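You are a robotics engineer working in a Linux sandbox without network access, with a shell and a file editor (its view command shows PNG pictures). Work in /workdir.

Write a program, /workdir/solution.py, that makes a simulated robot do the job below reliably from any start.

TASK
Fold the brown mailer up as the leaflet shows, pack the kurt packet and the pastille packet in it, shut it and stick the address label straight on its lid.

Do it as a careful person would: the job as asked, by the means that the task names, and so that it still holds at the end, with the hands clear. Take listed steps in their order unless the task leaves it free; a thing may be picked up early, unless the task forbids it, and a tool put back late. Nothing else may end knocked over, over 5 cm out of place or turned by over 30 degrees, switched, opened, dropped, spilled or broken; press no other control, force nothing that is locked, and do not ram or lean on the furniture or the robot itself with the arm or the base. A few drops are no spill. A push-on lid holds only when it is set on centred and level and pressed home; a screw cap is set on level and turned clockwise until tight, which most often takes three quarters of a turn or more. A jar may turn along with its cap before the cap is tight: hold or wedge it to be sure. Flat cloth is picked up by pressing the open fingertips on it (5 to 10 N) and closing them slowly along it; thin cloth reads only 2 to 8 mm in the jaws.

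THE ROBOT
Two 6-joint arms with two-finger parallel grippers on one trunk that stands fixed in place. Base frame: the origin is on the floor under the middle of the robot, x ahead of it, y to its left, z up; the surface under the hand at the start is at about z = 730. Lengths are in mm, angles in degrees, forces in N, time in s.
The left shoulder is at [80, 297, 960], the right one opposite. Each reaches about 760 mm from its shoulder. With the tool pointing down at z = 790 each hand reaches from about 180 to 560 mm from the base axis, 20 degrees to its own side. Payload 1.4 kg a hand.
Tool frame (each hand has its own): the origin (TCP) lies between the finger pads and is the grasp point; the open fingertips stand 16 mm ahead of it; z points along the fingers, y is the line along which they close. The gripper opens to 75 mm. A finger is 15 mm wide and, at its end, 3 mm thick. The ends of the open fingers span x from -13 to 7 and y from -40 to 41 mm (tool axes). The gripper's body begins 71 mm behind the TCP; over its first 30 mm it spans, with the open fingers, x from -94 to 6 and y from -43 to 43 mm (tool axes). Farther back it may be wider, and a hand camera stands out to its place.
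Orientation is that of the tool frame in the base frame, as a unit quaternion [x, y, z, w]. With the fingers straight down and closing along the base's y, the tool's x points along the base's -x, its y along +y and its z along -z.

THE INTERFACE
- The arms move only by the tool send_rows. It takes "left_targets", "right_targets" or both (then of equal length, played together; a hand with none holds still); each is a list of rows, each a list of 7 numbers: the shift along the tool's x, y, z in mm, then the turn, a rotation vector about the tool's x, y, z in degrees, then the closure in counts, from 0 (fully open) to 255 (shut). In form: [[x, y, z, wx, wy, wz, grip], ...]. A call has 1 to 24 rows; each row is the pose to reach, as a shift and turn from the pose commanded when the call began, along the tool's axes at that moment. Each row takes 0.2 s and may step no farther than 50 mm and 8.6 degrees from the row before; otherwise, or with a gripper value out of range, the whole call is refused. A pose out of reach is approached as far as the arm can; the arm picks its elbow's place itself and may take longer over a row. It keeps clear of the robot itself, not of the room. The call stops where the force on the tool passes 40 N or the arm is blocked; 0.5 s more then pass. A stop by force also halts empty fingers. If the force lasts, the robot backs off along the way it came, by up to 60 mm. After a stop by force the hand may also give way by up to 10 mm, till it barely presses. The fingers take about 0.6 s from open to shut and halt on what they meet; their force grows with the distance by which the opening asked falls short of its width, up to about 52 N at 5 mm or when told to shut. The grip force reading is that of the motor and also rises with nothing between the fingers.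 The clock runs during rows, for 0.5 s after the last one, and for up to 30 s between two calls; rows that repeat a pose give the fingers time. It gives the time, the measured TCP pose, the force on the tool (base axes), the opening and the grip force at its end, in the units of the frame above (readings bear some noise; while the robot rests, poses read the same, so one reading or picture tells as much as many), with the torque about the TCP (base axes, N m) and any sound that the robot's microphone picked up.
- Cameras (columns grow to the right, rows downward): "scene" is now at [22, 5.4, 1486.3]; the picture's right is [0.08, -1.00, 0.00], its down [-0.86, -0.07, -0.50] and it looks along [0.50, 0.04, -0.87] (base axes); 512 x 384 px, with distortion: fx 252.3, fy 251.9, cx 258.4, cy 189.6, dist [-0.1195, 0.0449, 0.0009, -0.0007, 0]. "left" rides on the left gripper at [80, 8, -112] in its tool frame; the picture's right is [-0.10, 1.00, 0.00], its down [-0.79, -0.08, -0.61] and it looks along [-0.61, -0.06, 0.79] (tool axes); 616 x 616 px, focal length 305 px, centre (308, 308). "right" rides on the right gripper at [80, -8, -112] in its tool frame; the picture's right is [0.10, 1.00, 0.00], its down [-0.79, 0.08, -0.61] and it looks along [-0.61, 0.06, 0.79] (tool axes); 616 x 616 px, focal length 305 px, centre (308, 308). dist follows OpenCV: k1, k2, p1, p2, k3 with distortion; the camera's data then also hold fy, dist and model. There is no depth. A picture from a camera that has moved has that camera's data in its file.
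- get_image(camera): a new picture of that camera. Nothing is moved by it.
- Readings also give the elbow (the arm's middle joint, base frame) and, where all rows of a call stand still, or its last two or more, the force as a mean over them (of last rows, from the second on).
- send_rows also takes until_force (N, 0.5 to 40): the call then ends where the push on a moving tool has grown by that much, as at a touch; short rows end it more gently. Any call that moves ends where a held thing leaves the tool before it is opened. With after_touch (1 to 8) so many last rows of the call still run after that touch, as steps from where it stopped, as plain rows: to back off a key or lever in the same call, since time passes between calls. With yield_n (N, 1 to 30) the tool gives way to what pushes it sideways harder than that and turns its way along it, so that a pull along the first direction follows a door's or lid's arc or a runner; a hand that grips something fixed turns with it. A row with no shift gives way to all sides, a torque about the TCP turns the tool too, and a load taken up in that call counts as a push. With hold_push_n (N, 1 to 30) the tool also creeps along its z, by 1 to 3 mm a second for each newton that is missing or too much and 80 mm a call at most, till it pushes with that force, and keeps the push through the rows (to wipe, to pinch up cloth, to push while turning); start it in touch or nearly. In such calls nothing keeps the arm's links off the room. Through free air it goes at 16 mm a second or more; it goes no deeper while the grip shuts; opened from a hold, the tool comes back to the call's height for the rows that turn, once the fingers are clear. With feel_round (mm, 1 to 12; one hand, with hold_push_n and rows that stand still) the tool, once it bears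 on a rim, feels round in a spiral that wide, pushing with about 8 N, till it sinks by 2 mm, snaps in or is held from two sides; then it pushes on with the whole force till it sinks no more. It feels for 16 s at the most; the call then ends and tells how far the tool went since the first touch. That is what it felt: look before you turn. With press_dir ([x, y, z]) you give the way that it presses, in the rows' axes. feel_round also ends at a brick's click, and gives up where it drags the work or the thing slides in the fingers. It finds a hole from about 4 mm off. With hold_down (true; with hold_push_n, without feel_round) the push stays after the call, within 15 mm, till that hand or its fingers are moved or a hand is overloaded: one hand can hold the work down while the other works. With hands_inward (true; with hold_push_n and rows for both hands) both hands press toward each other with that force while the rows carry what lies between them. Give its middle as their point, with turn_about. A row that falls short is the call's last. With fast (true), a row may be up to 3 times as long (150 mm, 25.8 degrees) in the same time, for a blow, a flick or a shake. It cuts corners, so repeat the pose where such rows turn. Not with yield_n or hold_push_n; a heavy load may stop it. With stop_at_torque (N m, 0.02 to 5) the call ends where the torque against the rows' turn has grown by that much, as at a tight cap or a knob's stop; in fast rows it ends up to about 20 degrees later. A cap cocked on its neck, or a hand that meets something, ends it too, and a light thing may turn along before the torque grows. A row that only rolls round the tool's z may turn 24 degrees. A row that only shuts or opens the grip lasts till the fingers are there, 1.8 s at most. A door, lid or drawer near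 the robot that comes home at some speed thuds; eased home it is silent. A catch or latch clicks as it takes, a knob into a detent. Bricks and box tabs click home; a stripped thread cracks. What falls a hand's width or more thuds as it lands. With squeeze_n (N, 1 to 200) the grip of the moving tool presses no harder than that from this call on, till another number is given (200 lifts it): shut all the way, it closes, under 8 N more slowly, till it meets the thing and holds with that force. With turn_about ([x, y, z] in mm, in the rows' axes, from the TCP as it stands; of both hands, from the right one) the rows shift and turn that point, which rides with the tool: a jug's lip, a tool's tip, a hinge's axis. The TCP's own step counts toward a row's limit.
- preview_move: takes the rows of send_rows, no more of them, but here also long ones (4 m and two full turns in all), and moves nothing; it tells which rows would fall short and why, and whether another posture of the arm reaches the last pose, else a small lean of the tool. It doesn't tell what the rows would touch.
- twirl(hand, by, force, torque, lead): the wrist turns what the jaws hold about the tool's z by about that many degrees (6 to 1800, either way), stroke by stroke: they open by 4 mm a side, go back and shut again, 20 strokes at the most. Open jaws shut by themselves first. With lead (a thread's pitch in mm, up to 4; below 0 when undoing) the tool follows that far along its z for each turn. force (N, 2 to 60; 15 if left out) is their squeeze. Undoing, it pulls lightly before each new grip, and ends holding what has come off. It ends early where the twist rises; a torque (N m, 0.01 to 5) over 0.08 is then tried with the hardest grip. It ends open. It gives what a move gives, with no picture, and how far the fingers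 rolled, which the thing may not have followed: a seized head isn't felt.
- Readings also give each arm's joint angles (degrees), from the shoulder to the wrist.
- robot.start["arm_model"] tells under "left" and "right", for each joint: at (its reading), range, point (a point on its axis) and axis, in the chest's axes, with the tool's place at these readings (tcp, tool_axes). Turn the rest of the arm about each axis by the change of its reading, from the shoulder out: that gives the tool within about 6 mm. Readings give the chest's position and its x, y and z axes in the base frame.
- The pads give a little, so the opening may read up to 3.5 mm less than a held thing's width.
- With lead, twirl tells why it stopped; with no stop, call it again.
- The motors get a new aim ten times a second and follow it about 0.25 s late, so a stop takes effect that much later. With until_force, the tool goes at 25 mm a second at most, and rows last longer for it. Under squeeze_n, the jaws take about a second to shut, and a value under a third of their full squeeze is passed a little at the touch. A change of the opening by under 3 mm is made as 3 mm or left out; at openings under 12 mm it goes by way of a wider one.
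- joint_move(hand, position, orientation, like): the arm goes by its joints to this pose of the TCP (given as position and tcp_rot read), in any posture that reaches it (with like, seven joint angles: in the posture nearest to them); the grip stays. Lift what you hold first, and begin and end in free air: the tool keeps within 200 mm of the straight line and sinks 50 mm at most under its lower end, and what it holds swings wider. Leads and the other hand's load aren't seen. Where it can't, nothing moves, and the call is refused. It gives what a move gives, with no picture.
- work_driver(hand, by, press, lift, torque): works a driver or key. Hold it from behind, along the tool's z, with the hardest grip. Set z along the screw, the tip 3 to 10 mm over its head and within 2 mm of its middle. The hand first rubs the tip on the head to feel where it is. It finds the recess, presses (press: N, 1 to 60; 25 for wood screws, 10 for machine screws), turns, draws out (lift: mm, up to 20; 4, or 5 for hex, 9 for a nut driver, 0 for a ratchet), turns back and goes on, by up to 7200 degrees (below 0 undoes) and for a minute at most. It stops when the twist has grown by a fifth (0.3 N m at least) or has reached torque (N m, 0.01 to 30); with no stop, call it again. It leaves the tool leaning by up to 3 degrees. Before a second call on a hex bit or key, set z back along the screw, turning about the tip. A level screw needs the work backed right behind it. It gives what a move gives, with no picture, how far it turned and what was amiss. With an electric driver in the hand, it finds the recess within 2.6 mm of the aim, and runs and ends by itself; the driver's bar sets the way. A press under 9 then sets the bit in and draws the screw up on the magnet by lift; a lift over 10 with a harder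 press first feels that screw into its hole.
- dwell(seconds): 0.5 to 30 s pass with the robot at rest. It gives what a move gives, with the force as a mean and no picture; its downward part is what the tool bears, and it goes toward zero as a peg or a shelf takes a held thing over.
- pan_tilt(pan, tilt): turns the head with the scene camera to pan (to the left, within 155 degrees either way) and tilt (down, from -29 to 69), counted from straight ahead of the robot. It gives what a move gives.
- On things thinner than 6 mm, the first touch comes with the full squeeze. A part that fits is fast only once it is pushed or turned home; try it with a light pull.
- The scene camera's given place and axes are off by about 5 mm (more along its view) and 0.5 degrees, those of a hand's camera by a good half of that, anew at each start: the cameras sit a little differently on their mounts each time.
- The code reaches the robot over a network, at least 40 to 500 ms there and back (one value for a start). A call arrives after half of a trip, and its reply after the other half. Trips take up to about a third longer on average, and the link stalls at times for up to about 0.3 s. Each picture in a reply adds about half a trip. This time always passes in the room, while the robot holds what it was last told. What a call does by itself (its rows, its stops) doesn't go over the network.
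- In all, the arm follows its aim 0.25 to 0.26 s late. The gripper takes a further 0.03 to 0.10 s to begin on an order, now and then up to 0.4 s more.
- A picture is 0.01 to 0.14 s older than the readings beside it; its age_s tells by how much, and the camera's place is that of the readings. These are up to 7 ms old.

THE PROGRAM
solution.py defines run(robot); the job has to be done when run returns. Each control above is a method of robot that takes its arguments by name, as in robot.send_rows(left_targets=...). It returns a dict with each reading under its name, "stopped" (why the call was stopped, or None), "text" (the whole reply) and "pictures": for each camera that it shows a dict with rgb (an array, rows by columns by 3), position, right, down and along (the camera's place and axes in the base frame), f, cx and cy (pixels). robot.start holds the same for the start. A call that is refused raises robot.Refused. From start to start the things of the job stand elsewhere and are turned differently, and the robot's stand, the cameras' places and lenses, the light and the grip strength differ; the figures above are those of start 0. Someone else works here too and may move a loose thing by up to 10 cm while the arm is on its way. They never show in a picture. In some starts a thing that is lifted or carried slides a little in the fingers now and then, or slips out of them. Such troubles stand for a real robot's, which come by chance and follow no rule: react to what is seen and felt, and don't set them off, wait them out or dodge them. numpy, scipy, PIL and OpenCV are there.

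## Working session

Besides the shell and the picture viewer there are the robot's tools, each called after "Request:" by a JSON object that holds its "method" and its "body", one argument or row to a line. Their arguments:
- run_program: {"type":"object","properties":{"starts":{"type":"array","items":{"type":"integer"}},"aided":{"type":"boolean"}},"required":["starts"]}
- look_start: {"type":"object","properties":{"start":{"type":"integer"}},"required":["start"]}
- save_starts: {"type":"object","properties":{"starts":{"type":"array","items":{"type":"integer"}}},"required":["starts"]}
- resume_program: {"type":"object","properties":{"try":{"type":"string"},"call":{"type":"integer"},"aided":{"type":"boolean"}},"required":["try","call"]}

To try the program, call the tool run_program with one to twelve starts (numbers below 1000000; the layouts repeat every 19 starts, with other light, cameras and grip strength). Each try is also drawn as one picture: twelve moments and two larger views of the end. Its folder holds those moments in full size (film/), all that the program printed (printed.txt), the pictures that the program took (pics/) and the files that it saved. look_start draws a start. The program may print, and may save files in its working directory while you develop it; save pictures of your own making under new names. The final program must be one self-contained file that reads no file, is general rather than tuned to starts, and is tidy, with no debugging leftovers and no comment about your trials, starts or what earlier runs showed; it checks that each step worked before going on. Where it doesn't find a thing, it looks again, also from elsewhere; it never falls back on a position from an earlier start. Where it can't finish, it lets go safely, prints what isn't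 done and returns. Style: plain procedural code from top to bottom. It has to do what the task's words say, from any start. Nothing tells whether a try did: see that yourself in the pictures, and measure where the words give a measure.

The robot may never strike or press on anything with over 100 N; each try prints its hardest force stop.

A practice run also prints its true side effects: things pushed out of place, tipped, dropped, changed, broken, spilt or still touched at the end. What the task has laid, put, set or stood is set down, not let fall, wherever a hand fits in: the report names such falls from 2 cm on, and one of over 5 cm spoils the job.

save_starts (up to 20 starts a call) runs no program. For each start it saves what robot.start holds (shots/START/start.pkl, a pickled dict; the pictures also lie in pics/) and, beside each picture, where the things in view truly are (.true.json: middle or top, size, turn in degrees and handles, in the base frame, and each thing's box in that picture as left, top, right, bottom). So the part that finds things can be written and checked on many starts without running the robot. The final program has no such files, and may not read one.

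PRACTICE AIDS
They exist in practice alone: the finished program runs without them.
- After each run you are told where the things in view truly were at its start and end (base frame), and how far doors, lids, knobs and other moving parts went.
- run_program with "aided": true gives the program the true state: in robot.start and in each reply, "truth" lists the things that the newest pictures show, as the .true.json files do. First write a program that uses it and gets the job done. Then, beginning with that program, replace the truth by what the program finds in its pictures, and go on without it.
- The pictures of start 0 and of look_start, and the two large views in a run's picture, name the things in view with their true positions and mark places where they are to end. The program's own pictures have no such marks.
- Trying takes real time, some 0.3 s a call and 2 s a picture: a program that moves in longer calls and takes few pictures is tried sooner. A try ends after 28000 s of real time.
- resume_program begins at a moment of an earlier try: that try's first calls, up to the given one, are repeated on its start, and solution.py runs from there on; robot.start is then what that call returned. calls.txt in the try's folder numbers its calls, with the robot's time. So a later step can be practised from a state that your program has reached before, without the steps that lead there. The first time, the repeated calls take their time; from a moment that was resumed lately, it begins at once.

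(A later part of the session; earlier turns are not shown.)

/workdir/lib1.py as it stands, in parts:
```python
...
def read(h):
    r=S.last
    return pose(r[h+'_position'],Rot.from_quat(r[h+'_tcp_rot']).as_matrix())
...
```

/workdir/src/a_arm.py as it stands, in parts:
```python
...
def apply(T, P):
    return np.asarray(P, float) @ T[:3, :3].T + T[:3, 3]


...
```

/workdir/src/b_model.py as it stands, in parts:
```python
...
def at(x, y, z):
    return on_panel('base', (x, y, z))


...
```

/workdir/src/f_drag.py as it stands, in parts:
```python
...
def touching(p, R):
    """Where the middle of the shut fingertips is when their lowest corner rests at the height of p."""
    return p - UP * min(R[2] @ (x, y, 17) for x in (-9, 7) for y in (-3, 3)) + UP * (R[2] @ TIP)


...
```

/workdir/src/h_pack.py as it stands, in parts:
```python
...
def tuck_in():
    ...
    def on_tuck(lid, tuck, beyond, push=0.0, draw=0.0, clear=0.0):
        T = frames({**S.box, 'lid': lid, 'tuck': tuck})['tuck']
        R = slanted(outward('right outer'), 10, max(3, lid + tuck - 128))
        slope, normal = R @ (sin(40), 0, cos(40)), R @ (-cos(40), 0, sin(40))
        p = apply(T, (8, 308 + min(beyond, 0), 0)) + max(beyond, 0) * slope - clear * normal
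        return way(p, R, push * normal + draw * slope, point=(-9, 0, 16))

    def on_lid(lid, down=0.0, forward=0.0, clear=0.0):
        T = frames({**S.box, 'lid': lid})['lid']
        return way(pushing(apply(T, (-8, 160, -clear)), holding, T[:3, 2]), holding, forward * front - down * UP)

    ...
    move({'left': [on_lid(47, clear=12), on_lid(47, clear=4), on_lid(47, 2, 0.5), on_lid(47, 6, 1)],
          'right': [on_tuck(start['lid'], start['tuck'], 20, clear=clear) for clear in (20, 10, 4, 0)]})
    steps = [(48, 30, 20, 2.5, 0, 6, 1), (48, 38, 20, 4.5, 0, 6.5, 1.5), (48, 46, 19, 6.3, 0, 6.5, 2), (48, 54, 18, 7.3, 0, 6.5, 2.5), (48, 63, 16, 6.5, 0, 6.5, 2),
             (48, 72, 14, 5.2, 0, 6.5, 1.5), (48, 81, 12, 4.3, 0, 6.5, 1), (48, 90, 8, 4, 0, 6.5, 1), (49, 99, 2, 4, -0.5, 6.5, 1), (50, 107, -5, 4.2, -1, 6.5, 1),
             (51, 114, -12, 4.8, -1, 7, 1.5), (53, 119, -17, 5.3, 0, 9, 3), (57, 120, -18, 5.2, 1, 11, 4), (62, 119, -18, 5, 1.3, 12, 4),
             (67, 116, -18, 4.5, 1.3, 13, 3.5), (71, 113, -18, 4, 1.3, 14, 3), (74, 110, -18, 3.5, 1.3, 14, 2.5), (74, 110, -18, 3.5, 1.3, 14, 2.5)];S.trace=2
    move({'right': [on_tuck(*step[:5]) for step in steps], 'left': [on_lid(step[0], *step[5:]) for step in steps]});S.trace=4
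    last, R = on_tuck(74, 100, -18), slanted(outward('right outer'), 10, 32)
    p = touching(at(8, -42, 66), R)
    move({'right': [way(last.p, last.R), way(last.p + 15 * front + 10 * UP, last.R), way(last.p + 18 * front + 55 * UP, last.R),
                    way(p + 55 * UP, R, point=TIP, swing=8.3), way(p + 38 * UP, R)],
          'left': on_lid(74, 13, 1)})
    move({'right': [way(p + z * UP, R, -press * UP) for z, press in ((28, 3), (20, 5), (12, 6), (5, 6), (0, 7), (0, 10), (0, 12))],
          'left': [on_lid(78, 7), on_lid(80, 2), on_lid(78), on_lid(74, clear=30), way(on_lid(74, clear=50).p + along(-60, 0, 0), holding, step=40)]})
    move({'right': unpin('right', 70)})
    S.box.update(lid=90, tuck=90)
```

```bash
cd /workdir; cat src/g_fold.py
```

```text
# ---------------------------------------------------------------- creasing

NUDGED = {'x': 5, 'y': 5, 'yaw': 2.5}


def pin(p, R, load=10):
    """Holds the mailer down with shut fingertips."""
    p = touching(p, R)
    return [way(p + 10 * UP, R), way(p + 3 * UP, R), way(p, R, -load / 2 * UP), way(p, R, -load * UP, hold=1)]


def unpin(h, rise=15):
    at_rest = stay(h, force=(0, 0, 0))
    return [stay(h, force=S.arm[h].force / 2), at_rest, way(at_rest.p + 12 * UP, at_rest.R), way(at_rest.p + rise * UP, at_rest.R, step=45)]


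def outward(name):
    return along(*PANELS[name].out)


def finger(R, out, opening):
    """The inner corner of the end of the finger on that side."""
    return vec(4.5, np.sign(R[:, 1] @ out) * opening / 2, 16)


def swung(name, edge, angle, reach=1.0, under=0.0):
    """A point of a panel, a share of the way from its crease to the given edge, with the panel at this angle."""
    panel, edge = PANELS[name], vec(*edge, CARD / 2)
    p = edge - panel.out * ((edge - panel.crease) @ panel.out) * (1 - reach) - under * UP
    return on_panel(name, p, **{name: angle})


def pry_tuck(x, press):
    """Raises the tuck's edge by friction, far enough for it to stay off the table; False if the finger lost the edge."""
    out, held, holding = outward('tuck'), at(0, 20, CARD), slanted(outward('front'), 35, 12)
    R, start = slanted(out, 12), at(x, 308, 0.5)
    fly({'left': route('left', start + 7 * out + 22 * UP, R, opening=45, point=finger(R, out, 45), over=TABLE + 100),
         'right': route('right', held + 24 * UP, holding, opening=0, over=TABLE + 100)})
    against = pin(held, holding, 12)
    move({'left': [way(start + 7 * out + z * UP, R) for z in (10, 4)] + [way(start + 7 * out, R, -3 * UP, hold=2)], 'right': against})
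    floor = np.clip(where('left')[2] - start[2], -5, 5) * UP
    acting = [way(start + floor + gap * out, R, -press * UP - push * out)
              for gap, push in ((4, 2), (2, 3.5), (0, 4.5), (0, 5.5), (0, 6.3), (0, 7), (0, 7.5), (0, 8), (0, 8), (0, 8))]

    def edge(lid):
        return on_panel('tuck', (x, 308, 1), back=min(lid, 9), lid=lid, tuck=min(lid / 4, 4)) + floor

    for a in (0, 0, 0.15, 0.3, 0.6, 1, 1.4, 2, 2.7, 3.5, 4.5, 5.5, 6.5, 7.7, 9, 11, 13, 15, 17, 19, 21, 23, 24, 24):
        radial = unit(edge(a) - on_panel('lid', (x, 127, 1), back=min(a, 9)))
        acting.append(way(edge(a), R, -8 * radial + min(1.3, a / 6) * np.cross(along(1, 0, 0), radial)))
    move({'left': acting, 'right': [way(against[-1].p, holding, -12 * UP + max(0, -w.force @ out - 2.5) * out) for w in acting]})
    overrun = (edge(24) - where('left')) @ radial;say('  overrun',overrun.round())
    move({'left': [way(edge(18), R, -4 * radial), way(edge(12), R, -1 * radial), way(edge(7) + 8 * out, R), way(edge(6) + 30 * out, R)],
          'right': [way(against[-1].p, holding, -12 * UP + push * out) for push in (1, 0)]})
    return overrun < 20


def break_back():
    """Gets a finger under the raised tuck and lifts it till the back wall's crease gives."""
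    out = outward('tuck')
    R = slanted(out, 45, 10)
    ways = [way(at(0, 335, 35), R, opening=75, point=finger(R, out, 75), swing=8), way(at(0, 325, 14), R), way(at(0, 318, 7), R, hold=1),
            way(at(0, 285, 7), R, step=12)]
    for a in (8, 14, 20, 27, 34, 41, 48, 48, 36, 24, 14):
        ways.append(way(on_panel('tuck', (0, 283, 0), back=a, lid=8, tuck=0), R, 1.2 * UP * (a > 14)))
    move({'left': ways + [way(ways[-1].p + 50 * out, R), way(ways[-1].p + 50 * out + 30 * UP, R, opening=0, point=TIP)]})
    S.box.update(back=11, lid=5)


def tuck_height():
    move({'right': unpin('right', 60), 'left': stay('left')})
    look({**NUDGED, 'back': 6, 'lid': 4, 'tuck': 2})
    return on_panel('tuck', (0, 308, 0))[2] - TABLE


def lift_lid_end():
    for x, press in ((0, 1.8), (-25, 2.6), (25, 1.3), (0, 2.2), (-25, 3.2), (25, 1.8)):
        S.box.update(back=0, lid=0, tuck=0)
        try:
            if not pry_tuck(x, press):
                if tuck_height() < 12:
                    continue
                move({'right': pin(at(0, 20, CARD), stay('right').R, 12)})
            break_back()
        except Stopped:
            recover()
            continue
        if tuck_height() > 28:
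            return
    raise GiveUp('the lid could not be lifted off the table')


def beside(h, name, edge, backward):
    """The route that lays an open finger next to a flat panel's edge."""
    out = outward(name)
    R, p = slanted(out, 45, backward), swung(name, edge, 0) + 14 * out + (5.5 + backward / 6) * UP
    return route(h, p + 20 * UP, R, opening=75, point=finger(R, out, 75), over=TABLE + 100) + [way(p + 6 * UP, R), way(p, R)]


def slip_under(h, name, far=34):
    now = stay(h)
    move({h: way(now.p - far * outward(name), now.R, step=12, hold=1)})


def felt_angle(h, name):
    """The angle round a panel's crease at which the fingertip stands."""
    panel = PANELS[name]
    p = apply(inverse(frames(S.box)[panel.parent]), where(h)) - panel.crease
    return np.degrees(np.arctan2(p[2], p @ panel.out))


def raise_front():
    """Tips the blank by pressing its lid down, gets a finger under the front wall and bends it over."""
    out, edge, holding = outward('front'), (30, -126.3), slanted(outward('back'), 35, 12)
    fly({'left': route('left', on_panel('lid', (0, 215, 30)), holding, opening=0, over=TABLE + 130), 'right': beside('right', 'front', edge, 10)})
    move({'left': [way(at(0, 215, 25), holding, step=15)] + pin(at(0, 215, CARD), holding, 4)})
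    slip_under('right', 'front')
    move({'left': unpin('left', 25) + [way(at(0, 205, 90), holding, step=20), way(at(30, 8, 60), holding, step=45), way(at(30, 8, 25), holding)]
          + pin(at(30, 8, CARD), holding, 14)})
    R = stay('right').R

    def at_angle(a, push):
        return way(swung('front', edge, a, 0.82, 1.5), R, frames({**S.box, 'front': a})['front'][:3, 2] * push)

    ways = [way(stay('right').p, R, 1.75 * (UP - out), opening=w, point=finger(R, out, w)) for w in (59, 42, 26)]
    ways += [at_angle(a, push) for a, push in ((22, 4.2), (30, 5.6), (40, 7), (50, 7))]
    for push in (7, 9, 11):
        move({'right': ways + [at_angle(55, push)] * 2})
        ways = [];say('  felt',felt_angle('right', 'front').round())
        if felt_angle('right', 'front') > 58:
            break
    ways = [at_angle(a, np.interp(a, (90, 135), (4.5, 7))) for a in (70, 81, 92, 103, 114, 125, 136, 136, 136)]
    ways += [at_angle(a, push) for a, push in ((120, 2.8), (104, 0.7), (88, 0), (72, 0), (58, 0))]
    move({'right': ways + [way(ways[-1].p + 30 * (out + UP), R), way(ways[-1].p + 30 * out + 70 * UP, R)]})
    move({'left': unpin('left', 90)})
    S.box['front'] = 68


def stand_lid_up():
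    """Pinches the tuck and swings lid and back wall up together, keeping them taut."""
    out, start = outward('back'), dict(S.box)
    held, holding = at(0, 10, CARD), slanted(-out, 22, 12)

    def on_tuck(back, y=274.0, push=0.0, pull=0.0, **more):
        left = np.interp(back, (start['back'], 60), (1, 0))
        bends = {'back': back, 'lid': start['lid'] * left - 4 * (1 - left), 'tuck': start['tuck'] * left}
        T = frames({**S.box, **bends})['tuck']
        R = slanted(out, min(66, 90 - sum(bends.values())), np.interp(S.box['y'], (-10, 90), (20, 42)))
        return way(apply(T, (-5, y, CARD / 2)), R, push * T[:3, 2] + pull * T[:3, 1], swing=8.3, step=45, **more)

    first = on_tuck(start['back'], 335)
    fly({'left': route('left', first.p, first.R, opening=60, over=TABLE + 150),
         'right': route('right', held + 24 * UP, holding, opening=0, over=TABLE + 100)})
    ways = [on_tuck(start['back'], 305), on_tuck(start['back'], hold=1), on_tuck(start['back'], opening=0, hold=3)]
    move({'left': ways, 'right': pin(held, holding, 14)})
    ways = [on_tuck(a, push=1.8, pull=np.interp(a, (45, 70), (3.5, 0))) for a in np.r_[start['back'] + 2, np.arange(start['back'] + 6, 98, 7), 98]]
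    ways += [on_tuck(a) for a in (90, 78, 66, 56)]
    move({'left': ways + [on_tuck(52, opening=60, hold=2), on_tuck(52, 310), on_tuck(52, 345)]})
    move({'right': unpin('right', 60)})
    S.box.update(back=45, lid=0, tuck=0)


def raise_back():
    """Bends the back wall far over with shut fingertips, so that it stays well up."""
    out, start = outward('back'), S.box['back']
    backward = np.interp(S.box['y'], (-10, 90), (20, 36))
    R, held, holding = slanted(out, 63, backward), at(0, -18, CARD), slanted(-out, 18, 12)

    def behind(back, push=0.0):
        T = frames({**S.box, 'back': back})['back']
        return way(apply(T, (0, 114, -4)), slanted(out, np.interp(back, (55, 90), (63, 52)), backward), push * T[:3, 2], step=45)

    fly({'left': [way(at(0, 320, 170), stay('left').R, opening=0, step=45), way(at(0, 300, 70), R, step=45, swing=14), way(at(0, 220, 30), R, step=45)],
         'right': route('right', held + 24 * UP, holding, opening=0)})
    ways = [way(at(0, 180, 20), R), way(at(0, 150, 16), R), way(at(0, 130, 16), R), way(at(0, 113, 18), R)]
    ways += [behind(a, np.interp(a, (start, 110, 126), (1, 4.2, 7.5))) for a in np.r_[np.linspace(start + 4, 126, 9), 126, 126]]
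    ways += [behind(a, push) for a, push in ((112, 3), (95, 1), (75, 0), (55, 0))]
    against = pin(held, holding, 14)
    against += [way(against[-1].p, holding, against[-1].force + max(0, -w.force @ out - 3) * out) for w in ways[4:]]
    move({'left': ways + [way(at(0, 170, 60), R), way(at(0, 290, 150), R, step=45)], 'right': against})
    move({'right': unpin('right', 90)})
    S.box.update(back=55, lid=0)


def ready(h):
    """The route to a place beside the mailer from which the hand's camera sees it."""
    return route(h, at(200 * ACROSS[h], -30, 150), slanted(outward(h + ' outer'), 20, 5), over=TABLE + 130)


def front_grip(h, place=None, angle=85, x=35):
    """Where a hand pinches the upright front wall with the mailer at this place."""
    box = {**S.box, **dict(zip(PLACE, place_of(S.box) if place is None else place)), 'front': angle}
    return apply(frames(box)['front'], (x * ACROSS[h], -104, CARD / 2)), rz(box['yaw']) @ rx(85 - angle) @ rz(90 - 90 * SIDE[h]) @ ry(-23) @ DOWN


def take_front(h, others, **grip):
    p, R = front_grip(h, **grip)
    start = p + 10 * outward('front')
    fly({h: route(h, start + 45 * UP, R, opening=60, over=TABLE + 135), **others})
    move({h: [way(start + 15 * UP, R), way(start, R, hold=1), way(p, R, opening=0, hold=3)]})


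def leave_front(h, p, spring=6):
    R, aside = stay(h).R, p + spring * outward('front')
    return [way(p, R), way(aside, R, opening=50, hold=2), way(aside - 60 * R[:, 2], R)]


def slide_to(h, goal):
    """Takes the mailer by its front wall and slides it to another place."""
    take_front(h, {OTHER[h]: ready(OTHER[h])} if abs(wrap(goal[2] - S.box['yaw'])) < 30 else {})
    path = best_path(outline(S.box), place_of(S.box), goal)
    length = max(abs(path[-1, 2] - path[0, 2]) / 6, np.linalg.norm(path[-1, :2] - path[0, :2]) / 20)
    places = [[np.interp(t, np.linspace(0, 1, len(path)), c) for c in path.T] for t in eased(length, 1)]
    move({h: [way(*front_grip(h, place), step=45, swing=8.3) for place in places + places[-1:]]})
    S.box.update(zip(PLACE, goal))
    move({h: leave_front(h, front_grip(h)[0])})
    fly({h: ready(h) for h in SIDE})


def carry_round():
    """Turns the mailer so that its sides point to the two arms."""
    R = front_grip('left')[1]
    fly({'right': rest('right'), 'left': [way(at(0, 290, 150), stay('left').R), way(at(-20, 280, 255), R, step=45, swing=14),
                                          way(at(-35, 170, 255), R, step=60), way(at(-35, -40, 130), R, step=70)]})
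    slide_to('left', S.place_for['right'])


def pushing(p, R, way_on):
    """Where the shut fingertips are when their end touches p on its way in this direction."""
    return p + 5.5 * R[:, 0] - way_on * (abs(way_on @ R) @ (8, 3, 0))


def ear_ways(h, wall):
    """Ways for shut fingertips that get behind an ear and bend it far in; its wall gives as it is pushed."""
    name, out, back = '%s %s ear' % (h, wall), outward(h + ' outer'), wall == 'back'
    ways = []
    for a, push in ((-40, 0), (-24, 0), (-8, 0.3), (8, 1.2), *((a, 2.1) for a in range(22, 62, 13)), *((a, 1.7) for a in range(75, 168, 14)),
                    (168, 2.5), (168, 2.5), (146, 0.5), (121, 0), (96, 0), (71, 0)):
        R = slanted(out, np.interp(a, (20, 90), (45, 30)), np.interp(a, (20, 110), (5, 15) if back else (14, 8)))
        T = frames({**S.box, name: a, wall: S.box[wall] + 8 * push * cos(a)})[name]
        p = apply(T, (ACROSS[h] * np.interp(a, (40, 100), (133, 140)), 93 if back else -93, 0))
        ways.append(way(np.maximum(pushing(p, R, T[:3, 2]), touching(vec(p[0], p[1], TABLE + 7), R) * UP - (999, 999, 0)), R, push * T[:3, 2]))
    return ways


def across(h, x, z, y=-10):
    """A point so far out toward this hand's side, and so high."""
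    return at(ACROSS[h] * x, y, z)


def fold_ears(h):
    """Bends in the two ears of a side while the other hand holds the base down."""
    other, out = OTHER[h], outward(h + ' outer')
    held, holding = across(h, 15, CARD), slanted(-out, 25, 12)
    for wall in ('front', 'back'):
        ways = ear_ways(h, wall)
        routes = {h: route(h, ways[0].p + 45 * out + 25 * UP, ways[0].R, opening=0, over=TABLE + 120)}
        if wall == 'front':
            routes[other] = route(other, held + 24 * UP, holding, opening=0, over=TABLE + 120)
        fly(routes)
        ways = {h: [way(ways[0].p + 20 * out + 5 * UP, ways[0].R)] + ways + [way(ways[-1].p + 60 * UP + 15 * out, ways[-1].R)]}
        move({**ways, other: pin(held, holding, 14)} if wall == 'front' else ways)
        S.box['%s %s ear' % (h, wall)] = 86
    move({other: unpin(other, 100)})


def raise_side(h):
    """Lifts the mailer by its front wall to get a finger under a side flap, sets it down and bends the flap upright."""
    other, outer, edge, out = OTHER[h], h + ' outer', (ACROSS[h] * 229.3, -10), outward(h + ' outer')
    take_front(other, {h: beside(h, outer, edge, 28)})
    p, R = front_grip(other)
    move({other: way(p + 42 * UP + 8 * outward('back'), R, step=15)})
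    slip_under(h, outer, 28)
    under = stay(h)
    ways = [way(under.p, under.R, opening=w, point=finger(under.R, out, w)) for w in (68, 61, 54, 47, 40, 40, 40, 40)]
    for a, push in ((14, 1), (22, 1.7), *((a, 2) for a in range(32, 93, 10)), (98, 2), (98, 2), (85, 1), (70, 0.3), (55, 0), (40, 0), (28, 0)):
        ways.append(way(swung(outer, edge, a, 0.83, 1.5), under.R, push * (cos(a) * UP - sin(a) * out)))
    move({h: ways + [way(ways[-1].p + 50 * out + 15 * UP, under.R), way(ways[-1].p + 60 * out + 80 * UP, under.R)],
          other: [way(p + z * UP, R) for z in (24, 12, 6, 3, 0)] + [way(p, R, -press * UP) for press in (2, 5, 8)]})
    move({other: [way(p, R, -3 * UP)] + leave_front(other, p)})
    S.box.update({outer: 44, 'front': 68})


def hold_ends(h):
    """Pinches a back ear and bears down on it till the back wall is upright; the fingers then lie on the front ear and keep that wall up too."""
    other, name, start, out = OTHER[h], h + ' back ear', S.box['back'], outward(h + ' outer')
    backward = np.interp(np.linalg.norm((across(h, 95, 0, 60) - shoulder(h))[:2]), (455, 505), (6, 22))

    def on_ear(back, press=0.0, above=0.0, **more):
        share = np.interp(back, (start, 90), (0, 1))
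        p = on_panel(name, (ACROSS[h] * 146, 97, CARD / 2), **{'back': back, name: 88})
        to_crease = unit(np.cross(out, np.cross(at(0, 64, 0) - p, out)))
        return way(p + above * UP, slanted(out, -2, backward + (58 - backward) * share), press * (0.8 * (1 - share) * (to_crease + UP) - UP), **more)

    first = on_ear(start, above=50)
    take_front(other, {h: route(h, first.p, first.R, opening=36, over=TABLE + 120)}, angle=90, x=50)
    move({h: [on_ear(start, above=15), on_ear(start, hold=1), on_ear(start, opening=0, hold=4)], other: stay(other, force=-3 * UP)}, squeeze_n=10)
    move({h: [on_ear(start, 4)] + [on_ear(a, 8) for a in np.linspace(start, 92, 8)] + [on_ear(92, 10, hold=2)]})
    move({h: stay(h, hold=1), other: stay(other)}, squeeze_n=200)
    move({other: leave_front(other, stay(other).p, 0)})
    S.box.update({'front': 88, 'back': 88, name: 90})


def roll_over(h, ease):
    """Pushes a side flap upright and over the ears with one finger, backs its wall with the other and pinches it shut."""
    other, outer, top, inner, out = OTHER[h], h + ' outer', h + ' top', h + ' inner', outward(h + ' outer')

    def straddle(wall, bend, inward, down, clear=0.0):
        first = min(0.75 * bend, 90)
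        T = frames({**S.box, outer: wall, top: first, inner: bend - first})
        outside = apply(T[outer], (ACROSS[h] * 147, -10, -np.interp(bend, (60, 105), (9, 0))))
        inside = apply(T[inner], (ACROSS[h] * np.interp(bend, (50, 110), (203, 210)), -10, -clear))
        span = inside - outside
        R = slanted(out, np.clip(np.degrees(np.arctan2(span[2], -span @ out)), 0, 56) if wall > 80 else 56, 22)
        closing = R[:, 1] * np.sign(-R[:, 1] @ out)
        opening = span @ closing if bend > 40 else np.interp(wall, (50, 88), (30, 62))
        return way(inside - closing * opening / 2, R, -inward * out - down * UP, opening=opening, point=TIP, swing=8.3)

    ways = [straddle(*k) for k in ((30, 0, 0, 0, 8), (44, 0, 0.1, -0.1), (58, 0, 0.6, -0.4), (72, 2, 1.1, -0.4), (84, 4, 1.6, -0.2), (91, 8, 2.6, 0.3),
                                   (92, 20, 3.8, 1.4), (92, 32, 4.3, 2.6), (92, 44, 4, 3.6), (92, 56, 3.3, 4.1), (92, 68, 2.6, 4.1), *[(91, 80, 2, 4)] * 4,
                                   (91, 92, 1.7, 4), (90, 104, 1.4, 4.5), (90, 116, 1.2, 5.8), (90, 126, 1, 7), (90, 134, 1, 7.5),
                                   (90, 142, 1, 7.5), (90, 150, 1, 7), (90, 162, 1.2, 5), (90, 174, 1.5, 3))]
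    fly({h: route(h, ways[0].p + 45 * out + 10 * UP, ways[0].R, opening=30, over=TABLE + 150)})
    ways += [way(ways[-1].p, ways[-1].R, -3 * UP, opening=0, hold=2)]
    held = stay(other)
    easing = np.interp(np.arange(len(ways)), (10, 13), (0, 1)) * ease
    move({h: ways, other: [way(held.p + 6 * e * UP, held.R, held.force * (1 - e) - 0.8 * (w.force @ out) * out) for e, w in zip(easing, ways)]})
    fine(h,'pinched')
    clicked = drop_tabs(h)
    S.box.update({outer: 90, top: 90, inner: 90})
    return clicked


def drop_tabs(h):
    """Cocks the pinch, so that the inner fingertip pushes the wall's foot out, and strokes it down; True if the tabs click."""
    out, before = outward(h + ' outer'), S.clicks

    def cocked(angle, opening, z, press):
        return way(across(h, 90 + opening / 2, z), slanted(out, -angle, 22), -press * UP, opening=opening)

    for angle in (13, 18, 23):
        move({h: [cocked(angle / 2, 13, 25, 3)] * 2 + [cocked(angle, 17, 25, 3)] * 3
              + [cocked(angle, 17, z, press) for z, press in ((23, 7), (20, 9), (18, 10), (16, 11), (14, 11), (14, 11), (14, 11))]});fine(h,'cocked')
        if S.clicks >= before + 2:
            break
    last = cocked(6, 28, 22, 0)
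    move({h: [cocked(10, 17, 18, 4), cocked(6, 28, 22, 1), last, way(last.p - 80 * last.R[:, 2], last.R)]});fine(h,'let go')
    return S.clicks >= before + 2


def seat_tabs(h):
    """Presses on the ridge of a rolled side, so that its tabs go home."""
    R, ridge = lean(S.box['yaw'] + 90 + 90 * SIDE[h], 0), across(h, 97, 67)
    fly({h: route(h, ridge + 25 * UP, R, opening=40)})
    move({h: pin(ridge, R, 13) + unpin(h, 30)})


def take_side(h):
    """Pinches a rolled side wall."""
    R, p = slanted(outward(h + ' outer'), 0, 22), across(h, 95, 40)
    fly({h: route(h, p - 65 * R[:, 2], R, opening=40)})
    move({h: [way(p, R, step=20, hold=1), way(p, R, opening=0, hold=3)]})


def slide_by_side(goal, press):
    """Slides the mailer, pinched by its left wall, to this place and bears down on it there."""
    start, R, ways = place_of(S.box), stay('left').R, []
    for t in eased(max(np.linalg.norm((goal - start)[:2]) / 20, abs(goal[2] - start[2]) / 5), 1):
        S.box.update(zip(PLACE, start + t * (goal - start)))
        ways.append(way(across('left', 95, 40), rz(t * (goal[2] - start[2])) @ R))
    move({'left': ways + [way(ways[-1].p, ways[-1].R, -share * press * UP) for share in (0, 0.4, 1)]})


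def change_sides():
    """Lets the ends go, and takes the mailer by its rolled side to where the other side has room."""
    held = stay('right')
    move({'right': [way(held.p, held.R, opening=30, hold=2)] + [way(held.p - 50 * held.R[:, 2] + z * UP, held.R) for z in (25, 90)]})
    fly({'right': ready('right')})
    take_side('left')
    slide_by_side(S.place_for['right'], 10)
    S.box.update(front=87, back=89)


def set_for_packing():
    fly({'right': ready('right')})
    slide_by_side(vec(458, 40, -90), 0)
    held = stay('left')
    move({'left': [way(held.p, held.R, opening=36, hold=2), way(held.p - 75 * held.R[:, 2], held.R)]})
    fly({'left': ready('left')})
```

```bash
cd /workdir; cat src/c_see.py src/d_calib.py src/e_things.py; cat v/mock.py; cat mk.sh lg.sh
```

```text
# ---------------------------------------------------------------- pictures

def given_pose(picture):
    U, _, V = np.linalg.svd(np.column_stack([picture[k] for k in ('right', 'down', 'along')]))
    return pose(picture['position'], U @ V)


def camera_pose(view, err=None):
    err = S.err[view.name] if err is None else err
    if view.name == 'scene':
        return view.given @ nudge(err)
    return tool_pose(view.name, view.q[view.name], err) @ S.mount[view.name] @ nudge(err[12:])


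def pixels(view, camera, P):
    """Where points of the room show in the picture."""
    D = (P - camera[:3, 3]) @ camera[:3, :3]
    depth = np.maximum(D[..., 2], 5)
    x, y = D[..., 0] / depth, D[..., 1] / depth
    if view.dist is not None:
        k1, k2, p1, p2, _ = view.dist
        r2 = np.minimum(x * x + y * y, 2)
        grow = 1 + k1 * r2 + k2 * r2 * r2
        x, y = x * grow + 2 * p1 * x * y + p2 * (r2 + 2 * x * x), y * grow + p1 * (r2 + 2 * y * y) + 2 * p2 * x * y
    return np.stack([x, y], -1) * view.focal + view.centre


def sample(image, uv):
    return map_coordinates(image, [uv[..., 1], uv[..., 0]], order=1, mode='constant', cval=np.nan)


def make_view(name, picture, q, openings):
    rgb = picture['rgb']
    soft = cv2.GaussianBlur(rgb.astype(np.float32), (0, 0), 0.5 if name == 'scene' else 0.8) + 4
    view = SimpleNamespace(name=name, rgb=rgb, q=q, given=given_pose(picture), dist=picture.get('dist'),
                           focal=vec(picture['f'], picture.get('fy', picture['f'])),
                           centre=vec(picture['cx'], picture['cy']) - 0.5,
                           red=np.log(soft[..., 0] / soft[..., 2]), light=np.log(soft.mean(2)))
    hidden, camera = np.zeros(rgb.shape[:2], np.uint8), camera_pose(view)
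    for h in SIDE:
        B = balls(h, q[h], openings[h])[:10 if h == name else None]
        if name == 'scene':
            B = np.vstack([B, np.linspace(B[-4], B[-5], 9), np.linspace(B[-4], np.r_[shoulder(h), 50], 9)])
        depth = (B[:, :3] - camera[:3, 3]) @ camera[:3, 2]
        for uv, r, d in zip(pixels(view, camera, B[:, :3]), B[:, 3], depth):
            if d > r:
                cv2.circle(hidden, tuple(np.rint(uv).astype(int).tolist()), int(view.focal[0] * r / d) + 1, 1, -1)
    view.hidden = hidden > 0
    return view


def take_view(name):
    picture, q = get_picture(name), {h: true_joints(h) for h in SIDE}
    if name in SIDE:
        q[name] += plain_joints(name, given_pose(picture) @ inverse(S.mount[name])) - joints(name)
    return make_view(name, picture, q, {h: width(h) for h in SIDE})


def silhouette(view, camera, box, shrink=1):
    mask = np.zeros([n // shrink for n in view.red.shape], np.uint8)
    for T, slab in zip(frames(box).values(), SLABS):
        uv = (pixels(view, camera, apply(T, slab)) + 0.5) / shrink - 0.5
        for face in np.rint(uv.clip(-4000, 4000) * 16).astype(np.int32):
            cv2.fillPoly(mask, [face], 1, shift=4)
    return mask


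def sort_pixels(view, camera, box):
    """Marks each pixel as card (1), not card (-1) or unknown (0), by the colours round the mailer's likely place."""
    grow = 25 if view.name == 'scene' else 91
    inside = silhouette(view, camera, box)
    near = cv2.dilate(inside, np.ones((grow, grow), np.uint8)).astype(bool) & ~view.hidden
    view.kind = np.zeros(view.red.shape, np.float32)
    if near.any():
        near &= view.light > np.percentile(view.light[near], 90) - 1.8
    if min((near & (inside == k)).sum() for k in (0, 1)) < 200:
        return
    low, high = np.percentile(view.red[near & (inside == 0)], 20), np.percentile(view.red[near & (inside == 1)], 65)
    for _ in range(4):
        card = view.red > (low + high) / 2
        low, high = (np.median(np.r_[view.red[near & part], low]) for part in (~card, card))
    if high - low > 0.2:
        dark = view.light < np.median(view.light[near & card]) - np.where(card, 1.6, 0.4)
        view.kind[:] = np.where(card, 1, -1) * ~(view.hidden | dark | (view.red > high + 0.55))


def find_edges(view, camera, box, reach):
    """Pairs points of the mailer's outline with edges between card and not card, within reach pixels."""
    panel, P = np.tile(EDGE_PANEL, 2), np.vstack([EDGE_POINT, EDGE_POINT + CARD * UP])
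    world = placed(box, panel, P)
    uv = pixels(view, camera, world)
    tangent = pixels(view, camera, placed(box, panel, P + np.tile(EDGE_WAY, (2, 1)))) - uv
    normal = tangent[:, ::-1] * [1, -1] / (np.linalg.norm(tangent, axis=1)[:, None] + 1e-9)
    mask = silhouette(view, camera, box).astype(np.float32)
    inside = np.nan_to_num(sample(mask, uv - 2.5 * normal) - sample(mask, uv + 2.5 * normal))
    normal *= np.sign(inside)[:, None]
    outermost = ((uv - np.roll(uv, len(EDGE_PANEL), 0)) * normal).sum(1) >= 0
    keep = (abs(inside) > 0.9) & outermost & (sample(mask, uv + 5 * normal) < 0.1) & ((world - camera[:3, 3]) @ camera[:3, 2] > 30)
    panel, P, uv, normal = panel[keep], P[keep], uv[keep], normal[keep]
    steps = np.arange(-reach - 3, reach + 3.1, 0.5)
    line = uv[:, None] + steps[None, :, None] * normal[:, None]
    red, kind = sample(view.red, line), np.nan_to_num(sample(view.kind, line))
    fall = np.nan_to_num(red[:, 4:-8] - red[:, 8:-4])
    usable = (kind[:, :-12] > 0.5) & (kind[:, 12:] < -0.5)
    best, i = (fall * usable * (1 - 0.3 * abs(steps[6:-6]) / reach)).argmax(1), np.arange(len(uv))
    found = usable[i, best] & (fall[i, best] > 0.1) & (best > 0) & (best < fall.shape[1] - 1)
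    best = best.clip(1, fall.shape[1] - 2)
    a, b, c = (fall[i, best + k] for k in (-1, 0, 1))
    offset = steps[best + 6] + (0.25 * (a - c) / np.minimum(a - 2 * b + c, -1e-6)).clip(-0.5, 0.5)
    return SimpleNamespace(view=view, panel=panel[found], P=P[found], normal=normal[found],
                           uv=(uv + normal * offset[:, None])[found], expected=panel[(kind != 0).all(1) | found])


def misses(edges, camera, box):
    return ((pixels(edges.view, camera, placed(box, edges.panel, edges.P)) - edges.uv) * edges.normal).sum(1)


def fit_mailer(views, box, spread):
    """The mailer's state that suits the pictures best; spread tells how far each free value may be off."""
    cameras, names, start = [camera_pose(v) for v in views], list(spread), dict(box)
    for view, camera in zip(views, cameras):
        sort_pixels(view, camera, box)
    shrinks = [1 if v.name == 'scene' else 3 for v in views]
    kinds = [cv2.resize(v.kind[:v.kind.shape[0] // k * k, :v.kind.shape[1] // k * k], None, fx=1 / k, fy=1 / k,
                        interpolation=cv2.INTER_AREA) for v, k in zip(views, shrinks)]

    def overlap(trial):
        cover = sum(kind[silhouette(v, c, trial, k) > 0].sum() for v, c, k, kind in zip(views, cameras, shrinks, kinds))
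        return cover - 6 * sum(((trial[n] - start[n]) / spread[n]) ** 2 for n in names)

    for scale in (2.0, 1.0, 0.4):
        for n in names:
            if spread[n] * scale > 1.5:
                box = max(({**box, n: box[n] + d} for d in np.linspace(-1, 1, 9) * spread[n] * scale), key=overlap)
    for reach in (7, 4, 3):
        found = [find_edges(v, c, box, reach) for v, c in zip(views, cameras)]

        def residuals(x):
            trial = {**box, **dict(zip(names, x))}
            return np.concatenate([misses(e, c, trial) for e, c in zip(found, cameras)]
                                  + [[0.5 * (trial[n] - start[n]) / spread[n] for n in names]])

        fit = least_squares(residuals, [box[n] for n in names], loss='cauchy', f_scale=reach / 3, max_nfev=15)
        box = {**box, **dict(zip(names, fit.x))}
    doubt = np.sqrt(np.diag(np.linalg.inv(fit.jac.T @ fit.jac + 1e-9 * np.eye(len(names)))))
    share = sum(len(e.panel) for e in found) / max(30, sum(len(e.expected) for e in found))
    return box, dict(zip(names, doubt)), share


# ---------------------------------------------------------------- finding the blank, calibrating on it

ARM_SPREAD = np.repeat([3.0, 3.0, 2.0, 10.0, 0.3, 2.7], 3)
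SCENE_SPREAD = np.repeat([0.5, 5.0], 3)
FINGER_ENDS = np.array([(5.8, 39.4, 16), (5.8, -39.4, 16)])


def flat_blank(x, y, yaw):
    return {**{name: 0.0 for name in PANELS}, 'x': x, 'y': y, 'yaw': yaw}


def from_above(view, image, z, xs, ys):
    """The image as a map of the level z, rows along x and columns along y; NaN where it can't be seen."""
    X, Y = np.meshgrid(xs, ys, indexing='ij')
    uv = pixels(view, camera_pose(view), np.stack([X, Y, 0 * X + z], -1))
    return sample(np.where(view.hidden, np.nan, image), uv)


def find_blank(view):
    """Slides and turns the blank's shape over the brown parts of the table; None if it fits nowhere."""
    cell, half = 5.0, 70
    xs, ys = np.arange(-100, 1050, cell), np.arange(-800, 800, cell)
    red = from_above(view, view.red, TABLE + CARD, xs, ys)
    bare = np.nanpercentile(red[(xs > 270) & (xs < 680)][:, abs(ys) < 450], 30)
    brown = np.nan_to_num(np.where(np.isnan(red), np.nan, np.where(red > bare + 0.28, 1, -1))).astype(np.float32)
    best = (0.55, None)
    for yaw in np.arange(-180, 180, 4.0):
        shape = np.zeros((2 * half + 1,) * 2, np.uint8)
        for slab in SLABS:
            cv2.fillPoly(shape, [np.rint((slab[0] @ rz(yaw).T)[:, 1::-1] / cell + half).astype(np.int32)], 1)
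        rim = cv2.dilate(shape, np.ones((9, 9), np.uint8)) - shape
        score = cv2.matchTemplate(brown, (shape / shape.sum() - rim / rim.sum()).astype(np.float32) / 2, cv2.TM_CCORR)
        i, j = np.unravel_index(score.argmax(), score.shape)
        if score[i, j] > best[0]:
            best = (score[i, j], flat_blank(xs[i + half], ys[j + half], yaw))
    return best[1] and fit_mailer([view], best[1], {'x': 6, 'y': 6, 'yaw': 3})[0]


def align_camera(view, box):
    """The edges of the flat blank in a picture whose camera may be several degrees off."""
    camera, pivot = camera_pose(view), tool_pose(view.name, view.q[view.name])[:3, 3]
    sort_pixels(view, camera, box)
    kind = np.pad(cv2.GaussianBlur(view.kind, (0, 0), 3), 1)
    panel, P, out = EDGE_PANEL[::3], EDGE_POINT[::3], np.cross(EDGE_WAY[::3], UP) * 5
    turns = np.array(np.meshgrid(*[np.arange(-7.5, 8, 1.25)] * 3)).reshape(3, -1).T
    Rs = Rot.from_rotvec(turns, degrees=True).as_matrix()
    sides = []
    for s in (1, -1):
        uv = pixels(view, camera, (placed(box, panel, P + s * out) - pivot) @ Rs + pivot)
        u, v = np.moveaxis(np.rint(uv).clip(-1, len(view.kind)).astype(int) + 1, -1, 0)
        sides.append(kind[v, u])
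    score = np.minimum(np.maximum(*sides), -np.minimum(*sides)).clip(0).sum(1)
    camera = nudge(np.r_[turns[score.argmax()], 0, 0, 0], pivot) @ camera
    for reach in (14, 8, 4):
        edges = find_edges(view, camera, box, reach)
        fit = least_squares(lambda x: np.r_[misses(edges, nudge(x, pivot) @ camera, box), x * 0.08], np.zeros(6),
                            loss='cauchy', f_scale=reach / 6, max_nfev=12)
        camera = nudge(fit.x, pivot) @ camera
    return edges


def finger_ends(views):
    """Where the ends of the open fingers show in a hand's pictures: the tops of two dark wedges."""
    found = []
    for u, v in np.rint(pixels(views[0], S.mount[views[0].name], FINGER_ENDS)).astype(int):
        patch = np.exp(np.max([view.light[v - 24:v + 24, u - 24:u + 24] for view in views], 0))
        patch = cv2.resize(patch, None, fx=4, fy=4, interpolation=cv2.INTER_CUBIC)
        dark = patch < (np.percentile(patch[-40:], 10) + np.percentile(patch[:60], 30)) / 2
        _, labels, stats, _ = cv2.connectedComponentsWithStats(dark.astype(np.uint8))
        rows, columns = np.nonzero(labels == 1 + stats[1:, 4].argmax())
        found.append((u - 24.5 + (columns[rows <= rows.min() + 4].mean() + 0.5) / 4, v - 24.5 + rows.min() / 4))
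    return np.array(found)


def calibrate(views, box):
    """Finds the errors of both arms and of the three cameras from pictures of the flat blank."""
    ends = {h: finger_ends([v for v in views if v.name == h]) for h in SIDE}
    lenses = {v.name: v for v in views}
    spread = np.r_[ARM_SPREAD, ARM_SPREAD, SCENE_SPREAD]
    x = np.r_[S.err['left'], S.err['right'], S.err['scene'], [box[n] for n in PLACE]]

    def errors(x):
        return {'left': x[:18], 'right': x[18:36], 'scene': x[36:42]}

    def residuals(x):
        err, base = errors(x), pose([x[42], x[43], TABLE], rz(x[44]))
        parts = [((pixels(e.view, camera_pose(e.view, err[e.view.name]), apply(base, e.P[::4])) - e.uv[::4]) * e.normal[::4]).sum(1)
                 for e in found]
        for h in SIDE:
            miss = (pixels(lenses[h], S.mount[h] @ nudge(err[h][12:]), FINGER_ENDS) - ends[h]).ravel()
            parts.append(2 * miss)
        return np.concatenate(parts + [1.5 * x[:42] / spread])

    found = [find_edges(v, camera_pose(v), box, 3) if v.name == 'scene' else align_camera(v, box) for v in views]
    for reach in (6, 4):
        x = robust_fit(residuals, x, (50, 10, 3, 1.5, 1) if reach == 6 else (1.5, 1, 1), plain=46 + 4)
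        S.err, box = errors(x), flat_blank(*x[42:])
        found = [find_edges(v, camera_pose(v), box, reach) for v in views]
    shares = [(abs(misses(e, camera_pose(e.view), box)) < 2.5).sum() / max(40, len(e.expected)) for e in found]
    return box, shares



def rest(h):
    """The route to a place at the side from which the arm hides nothing of the table."""
    return route(h, (170, 510 * SIDE[h], 985), rz(25 * SIDE[h]) @ DOWN, over=TABLE + 190)


def calibration_poses(h):
    s = SIDE[h]
    x, y = np.clip(at(0, 40, 0)[:2], (380, -110), (450, 110))
    return [(vec(x + dx, y + s * dy, z), lean(s * heading, angle, s * roll)) for dx, dy, z, heading, angle, roll in (
        (-30, 180, 900, 170, 5, 0), (-50, 140, 850, 140, 30, 0), (10, 150, 860, 120, 40, 55), (20, 130, 850, 90, 12, 0),
        (50, 190, 860, 90, 30, -5), (-40, 170, 850, 70, 8, 0), (0, 150, 880, 110, 25, -10))]


def find_and_calibrate():
    fly({h: rest(h) for h in SIDE})
    for pan in (None, 0, 25, -25):
        if pan is not None:
            heard(S.robot.pan_tilt(pan=pan, tilt=58))
        views = [take_view('scene')]
        S.box = find_blank(views[0])
        if S.box:
            break
    else:
        raise GiveUp('the flat mailer was not found')
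    for poses in zip(*map(calibration_poses, SIDE)):
        fly({h: route(h, p, R) + [way(p, R, hold=1)] for h, (p, R) in zip(SIDE, poses)})
        views += [take_view(h) for h in SIDE]
    S.box, shares = calibrate(views, S.box);S.views=views
    say('shares', np.round(shares, 2).tolist())
    if np.median(shares) < 0.5:
        raise GiveUp('the pictures of the mailer do not agree')
    return views[0]


# ---------------------------------------------------------------- the other things on the table

# Seen from above, each is made of bands (from y, to y, half the width); those of its print add up to its darkness.
LOOKS = {
    'kurt packet': SimpleNamespace(height=21, width=55, reach=60, tint=(-9, -0.1), top=[(-48, 48, 25.5)], print=(
        (33, 41, 26, 0.25), (2, 23, 22, 0.8), (-12, -5, 20, 0.4), (-25, -18, 8.5, 0.4), (-41, -33, 26, 0.25))),
    'pastille packet': SimpleNamespace(height=18, width=48, reach=60, tint=(0.7, 9), top=[(-50, 50, 22)], print=(
        (39.5, 46, 23, 0.3), (13, 23.5, 18, 0.7), (-3, 8, 19, 0.7), (-16, -9.5, 17, 0.45), (-28, -21, 8.5, 0.45),
        (-46, -39.5, 23, 0.3))),
    'label': SimpleNamespace(height=75, reach=102, tint=(-9, 0.3), top=[(-14, 83, 55), (-47, 0, 35)], print=(
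        (-18, 95, 65, 1.6), (-18, 50, 38, -1.6), (-40, -20, 26, 0.6), (33, 43, 28, 0.3)))}
PACKETS = ('kurt packet', 'pastille packet')
CELL = 4.0
MAP_X, MAP_Y = np.arange(100, 950, CELL), np.arange(-720, 720, CELL)


def table_colour(view):
    """The bare table's redness and brightness in this picture."""
    xs, ys = np.arange(300, 620, 10.0), np.arange(-480, 540, 10.0)
    red, light = (from_above(view, image, TABLE, xs, ys) for image in (view.red, view.light))
    if np.isfinite(red).sum() < 50:
        red, light = view.red, view.light
    bare = np.nanpercentile(red, 25, method='nearest')
    return bare, np.median(light[abs(red - bare) < 0.15])


def match_print(view, name, z, xs, ys, yaws):
    """How well the thing's print fits a map of the level z at best, and where."""
    looks, cell = LOOKS[name], xs[1] - xs[0]
    light, red = (from_above(view, image, z, xs, ys).astype(np.float32) for image in (view.light, view.red))
    if np.isfinite(light).sum() < 100:
        return 0.0, None
    light = cv2.GaussianBlur(np.nan_to_num(light - np.nanmedian(light)), (0, 0), 2 / cell)
    red = np.nan_to_num(red - table_colour(view)[0]).astype(np.float32)
    half, best = int(looks.reach / cell), (0.0, None)
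    for yaw in yaws:
        x, y = np.tensordot(rz(-yaw)[:2, :2], np.mgrid[-half:half + 1, -half:half + 1] * cell, 1)

        def band(y0, y1, x1):
            return np.prod(np.clip(np.array([x1 - abs(x), y - y0, y1 - y]) / cell + 0.5, 0, 1), 0).astype(np.float32)

        ink = cv2.GaussianBlur(sum(dark * band(*edges) for *edges, dark in looks.print), (0, 0), 2.5 / cell)
        top = (sum(band(*edges) for edges in looks.top) > 0.5).astype(np.float32)
        tint = cv2.matchTemplate(red, ink ** 3 / (ink ** 3).sum(), cv2.TM_CCORR)
        score = np.nan_to_num(cv2.matchTemplate(light, -ink, cv2.TM_CCOEFF_NORMED, mask=top))
        score[(score > 1) | (tint < looks.tint[0]) | (tint > looks.tint[1])] = 0
        i, j = np.unravel_index(score.argmax(), score.shape)
        if score[i, j] > best[0]:
            best = (score[i, j], SimpleNamespace(top=vec(xs[i + half], ys[j + half], z), yaw=yaw))
    return best


def find_thing(view, name, floor=TABLE, near=None):
    """The middle of the thing's top and its turn; None if it isn't seen."""
    z, reach = floor + LOOKS[name].height, LOOKS[name].reach
    if near is not None:
        xs, ys = (np.arange(-reach - 130, reach + 130, 3.0) + v for v in near[:2])
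    else:
        xs, ys = np.arange(180 - reach, 770 + reach, 3.0), np.arange(-680 - reach, 680 + reach, 3.0)
    score, rough = match_print(view, name, z, xs, ys, np.arange(-180, 180, 9.0))
    if score < 0.5:
        return None
    xs, ys = (np.arange(-reach - 8, reach + 8, 1.0) + v for v in rough.top[:2])
    score, exact = match_print(view, name, z, xs, ys, rough.yaw + np.arange(-7, 7.1))
    if exact: exact.score = score
    return exact if score > 0.78 else None


def survey(view):
    """Maps how far each spot is from the feeder and the leaflet, and from anything that isn't bare table."""
    bare_red, bare_light = table_colour(view)
    red, light = (from_above(view, image, TABLE, MAP_X, MAP_Y) for image in (view.red - bare_red, view.light - bare_light))
    X, Y = np.meshgrid(MAP_X, MAP_Y, indexing='ij')
    loose = from_above(view, silhouette(view, camera_pose(view), S.box).astype(float), TABLE, MAP_X, MAP_Y) > 0
    loose = cv2.dilate(loose.astype(np.uint8), np.ones((7, 7), np.uint8)) > 0
    for name in PACKETS:
        loose |= np.hypot(X - S.things[name].top[0] - 5, Y - S.things[name].top[1] - 3) < 85

    def solid(mask, cells):
        return cv2.morphologyEx((mask & ~loose).astype(np.uint8), cv2.MORPH_OPEN, np.ones((cells, cells), np.uint8))

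    not_table = solid(~((abs(red) < 0.25) & (light > -1.4)), 4)
    S.front = np.percentile([MAP_X[np.flatnonzero(column[MAP_X < 330]).max(initial=0)]
                             for column in not_table.T[abs(MAP_Y - 130) < 330]], 70)
    drawings = solid((red > 0.2) & (X > 570) & (Y > -150) & (Y < 520), 3)
    blocked = cv2.dilate(drawings, np.ones((45, 36), np.uint8), anchor=(26, 29))  # the leaflet round its drawings
    label = S.things['label']
    x, y = np.tensordot(rz(-label.yaw)[:2, :2], [X - label.top[0], Y - label.top[1]], 1)
    blocked |= (abs(x) < 61) & (abs(y - 30) < 61) | (abs(x) < 40) & (abs(y) < 52)
    S.clear, S.bare = (cv2.distanceTransform(1 - mask, cv2.DIST_L2, 5) * CELL for mask in (blocked, blocked | not_table))


def on_map(distances, P):
    return map_coordinates(distances, [(P[..., 0] - MAP_X[0]) / CELL, (P[..., 1] - MAP_Y[0]) / CELL], order=1, mode='nearest')
# smoke test: runs solution.py against an ideal robot that shows stale pictures; catches crashes only
import sys,pickle,numpy as np,os,copy
start=sys.argv[1];t0=float(sys.argv[2]) if len(sys.argv)>2 else 0
os.makedirs(f'/tmp/mock_start{start}',exist_ok=True);os.chdir(f'/tmp/mock_start{start}');os.system('rm -f log.txt')
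G={};exec(compile(open('/workdir/solution.py').read(),'solution.py','exec'),G);S=G['S']
class R:
    class Refused(Exception): pass
    def __init__(s):
        s.start=pickle.load(open(f'/workdir/shots/{int(start)%19}/start.pkl','rb'));s.start['time_s']=t0;s.start.setdefault('truth',[]);s.t=t0;s.n=0;s.pics=0;s.T=None
    def reply(s):
        r=dict(s.start);r.update(text='',stopped=None,time_s=round(s.t,1));s.n+=1
        for h,T in s.T.items():
            r[h+'_joint angles']=np.insert(G['plain_joints'](h,T),2,0).tolist();r[h+'_gripper_width']=s.w[h]
        return r
    def init(s):
        if s.T is None: s.T={h:S.arm[h].sent for h in G['SIDE']};s.w={h:S.arm[h].opening for h in G['SIDE']}
    def send_rows(s,left_targets=None,right_targets=None,**o):
        s.init()
        for h,rows in(('left',left_targets),('right',right_targets)):
            if rows:
                assert len(rows)<=24;r=np.array(rows[-1],float);s.T[h]=s.T[h]@G['pose'](r[:3],G['turn'](r[3:6]));s.w[h]=max(51 if o.get('squeeze_n')==25 or (s.w[h]==51 and r[6]==255) else 3,75*(1-r[6]/255));n=len(rows)
        s.t+=.2*n+.7;return s.reply()
    def get_image(s,camera):
        s.init();s.t+=.15;s.pics+=1;p=dict(s.start['pictures'][camera])
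        if camera!='scene':
            C=s.T[camera]@S.mount[camera];p.update(position=C[:3,3],right=C[:3,0],down=C[:3,1],along=C[:3,2])
        return {'pictures':{camera:p}}
    def joint_move(s,**k): s.t+=1.2;return s.reply()
    def dwell(s,seconds): s.init();s.t+=seconds;return s.reply()
    def pan_tilt(s,**k): s.t+=1;return s.reply()
def fit(views,box,spread): return dict(box),{n:0.5 for n in spread},1.0
G['fit_mailer_real']=G['fit_mailer']
_fb=G['find_blank']
def fb(v):
    b=_fb(v);G['fit_mailer']=fit;return b
G['find_blank']=fb
if t0: G['fit_mailer']=fit
G['true_box']=lambda:dict(S.box)
_ft=G['find_thing']
def ft(view,name,floor=730,near=None):
    if name in getattr(S,'things',{}) and S.things[name]: return S.things[name]
    t=pickle.load(open('/workdir/v/layouts.pkl','rb'))[int(start)%19][name.replace('label','address label')]
    return G['SimpleNamespace'](top=np.r_[t['centre'][:2],730+G['LOOKS'][name].height],yaw=t['yaw'])
G['find_thing']=ft
G['calibrate']=lambda views,box:(box,[1])
G['checkpoint']=lambda name:G['say']('GRAZE ---- done',name,S.last['time_s'])
r=R();G['run'](r);print('mock ok: %.0f s, %d calls, %d pictures'%(r.t-t0,r.n,r.pics));os.system('grep -aE "beyond|GAVE|GRAZE" log.txt | head -%s'%os.environ.get('N',8))
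cd /workdir; cat src/[a-y]_*.py src/dev.py ${1:-exp.py} > solution.py; python3 -m py_compile solution.py
cut -c1-${2:-190} $(ls -d runs/*start$1 | tail -1)/log.txt | sed 's/  */ /g; s/\[ /[/g'
```

```bash
cd /workdir; python3 - <<'E'
import re
p='src/h_pack.py';s=open(p).read()
s=s.replace("p = apply(T, (8, 308 + min(beyond, 0), 0))","p = apply(T, (28, 308 + min(beyond, 0), 0))")
s=s.replace("apply(T, (-8, 160, -clear))","apply(T, (-35, 160, -clear))")
s=s.replace("p = touching(at(8, -42, 66), R)","p = touching(at(20, -42, 66), R)")
open(p,'w').write(s)
E
sh mk.sh; N=60 python3 v/mock.py 56 271.4 | uniq | cut -c1-150
```

```text
  GRAZE move t275 left -5 row 9 ball 6 left inner
GRAZE ---- done rollL 301.1
GRAZE ---- done change 314.3
  GRAZE move t317 right -3 row 9 ball 7 right inner
  GRAZE fly t343 right 5 row 3 ball 9 tuck
GRAZE ---- done rollR 352.7
GRAZE ---- done pack 403.4
GRAZE ---- done wings 418.6
GRAZE ---- done tuck 442.2
  GRAZE move t452 right 0 row 2 ball 7 tuck
  GRAZE move t454 right 1 row 0 ball 7 tuck
  GRAZE move t455 right 3 row 1 ball 9 tuck
  GRAZE move t456 right 0 row 0 ball 9 tuck
  GRAZE move t458 right 1 row 0 ball 8 tuck
  GRAZE move t459 right -8 row 1 ball 8 tuck
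  GRAZE move t461 right 2 row 0 ball 7 tuck
  GRAZE move t462 right -20 row 2 ball 7 tuck
  GRAZE move t464 right -17 row 0 ball 6 tuck
  GRAZE move t465 right -20 row 2 ball 6 tuck
GRAZE ---- done enter 470.2
mock ok: 204 s, 92 calls, 21 pictures
```

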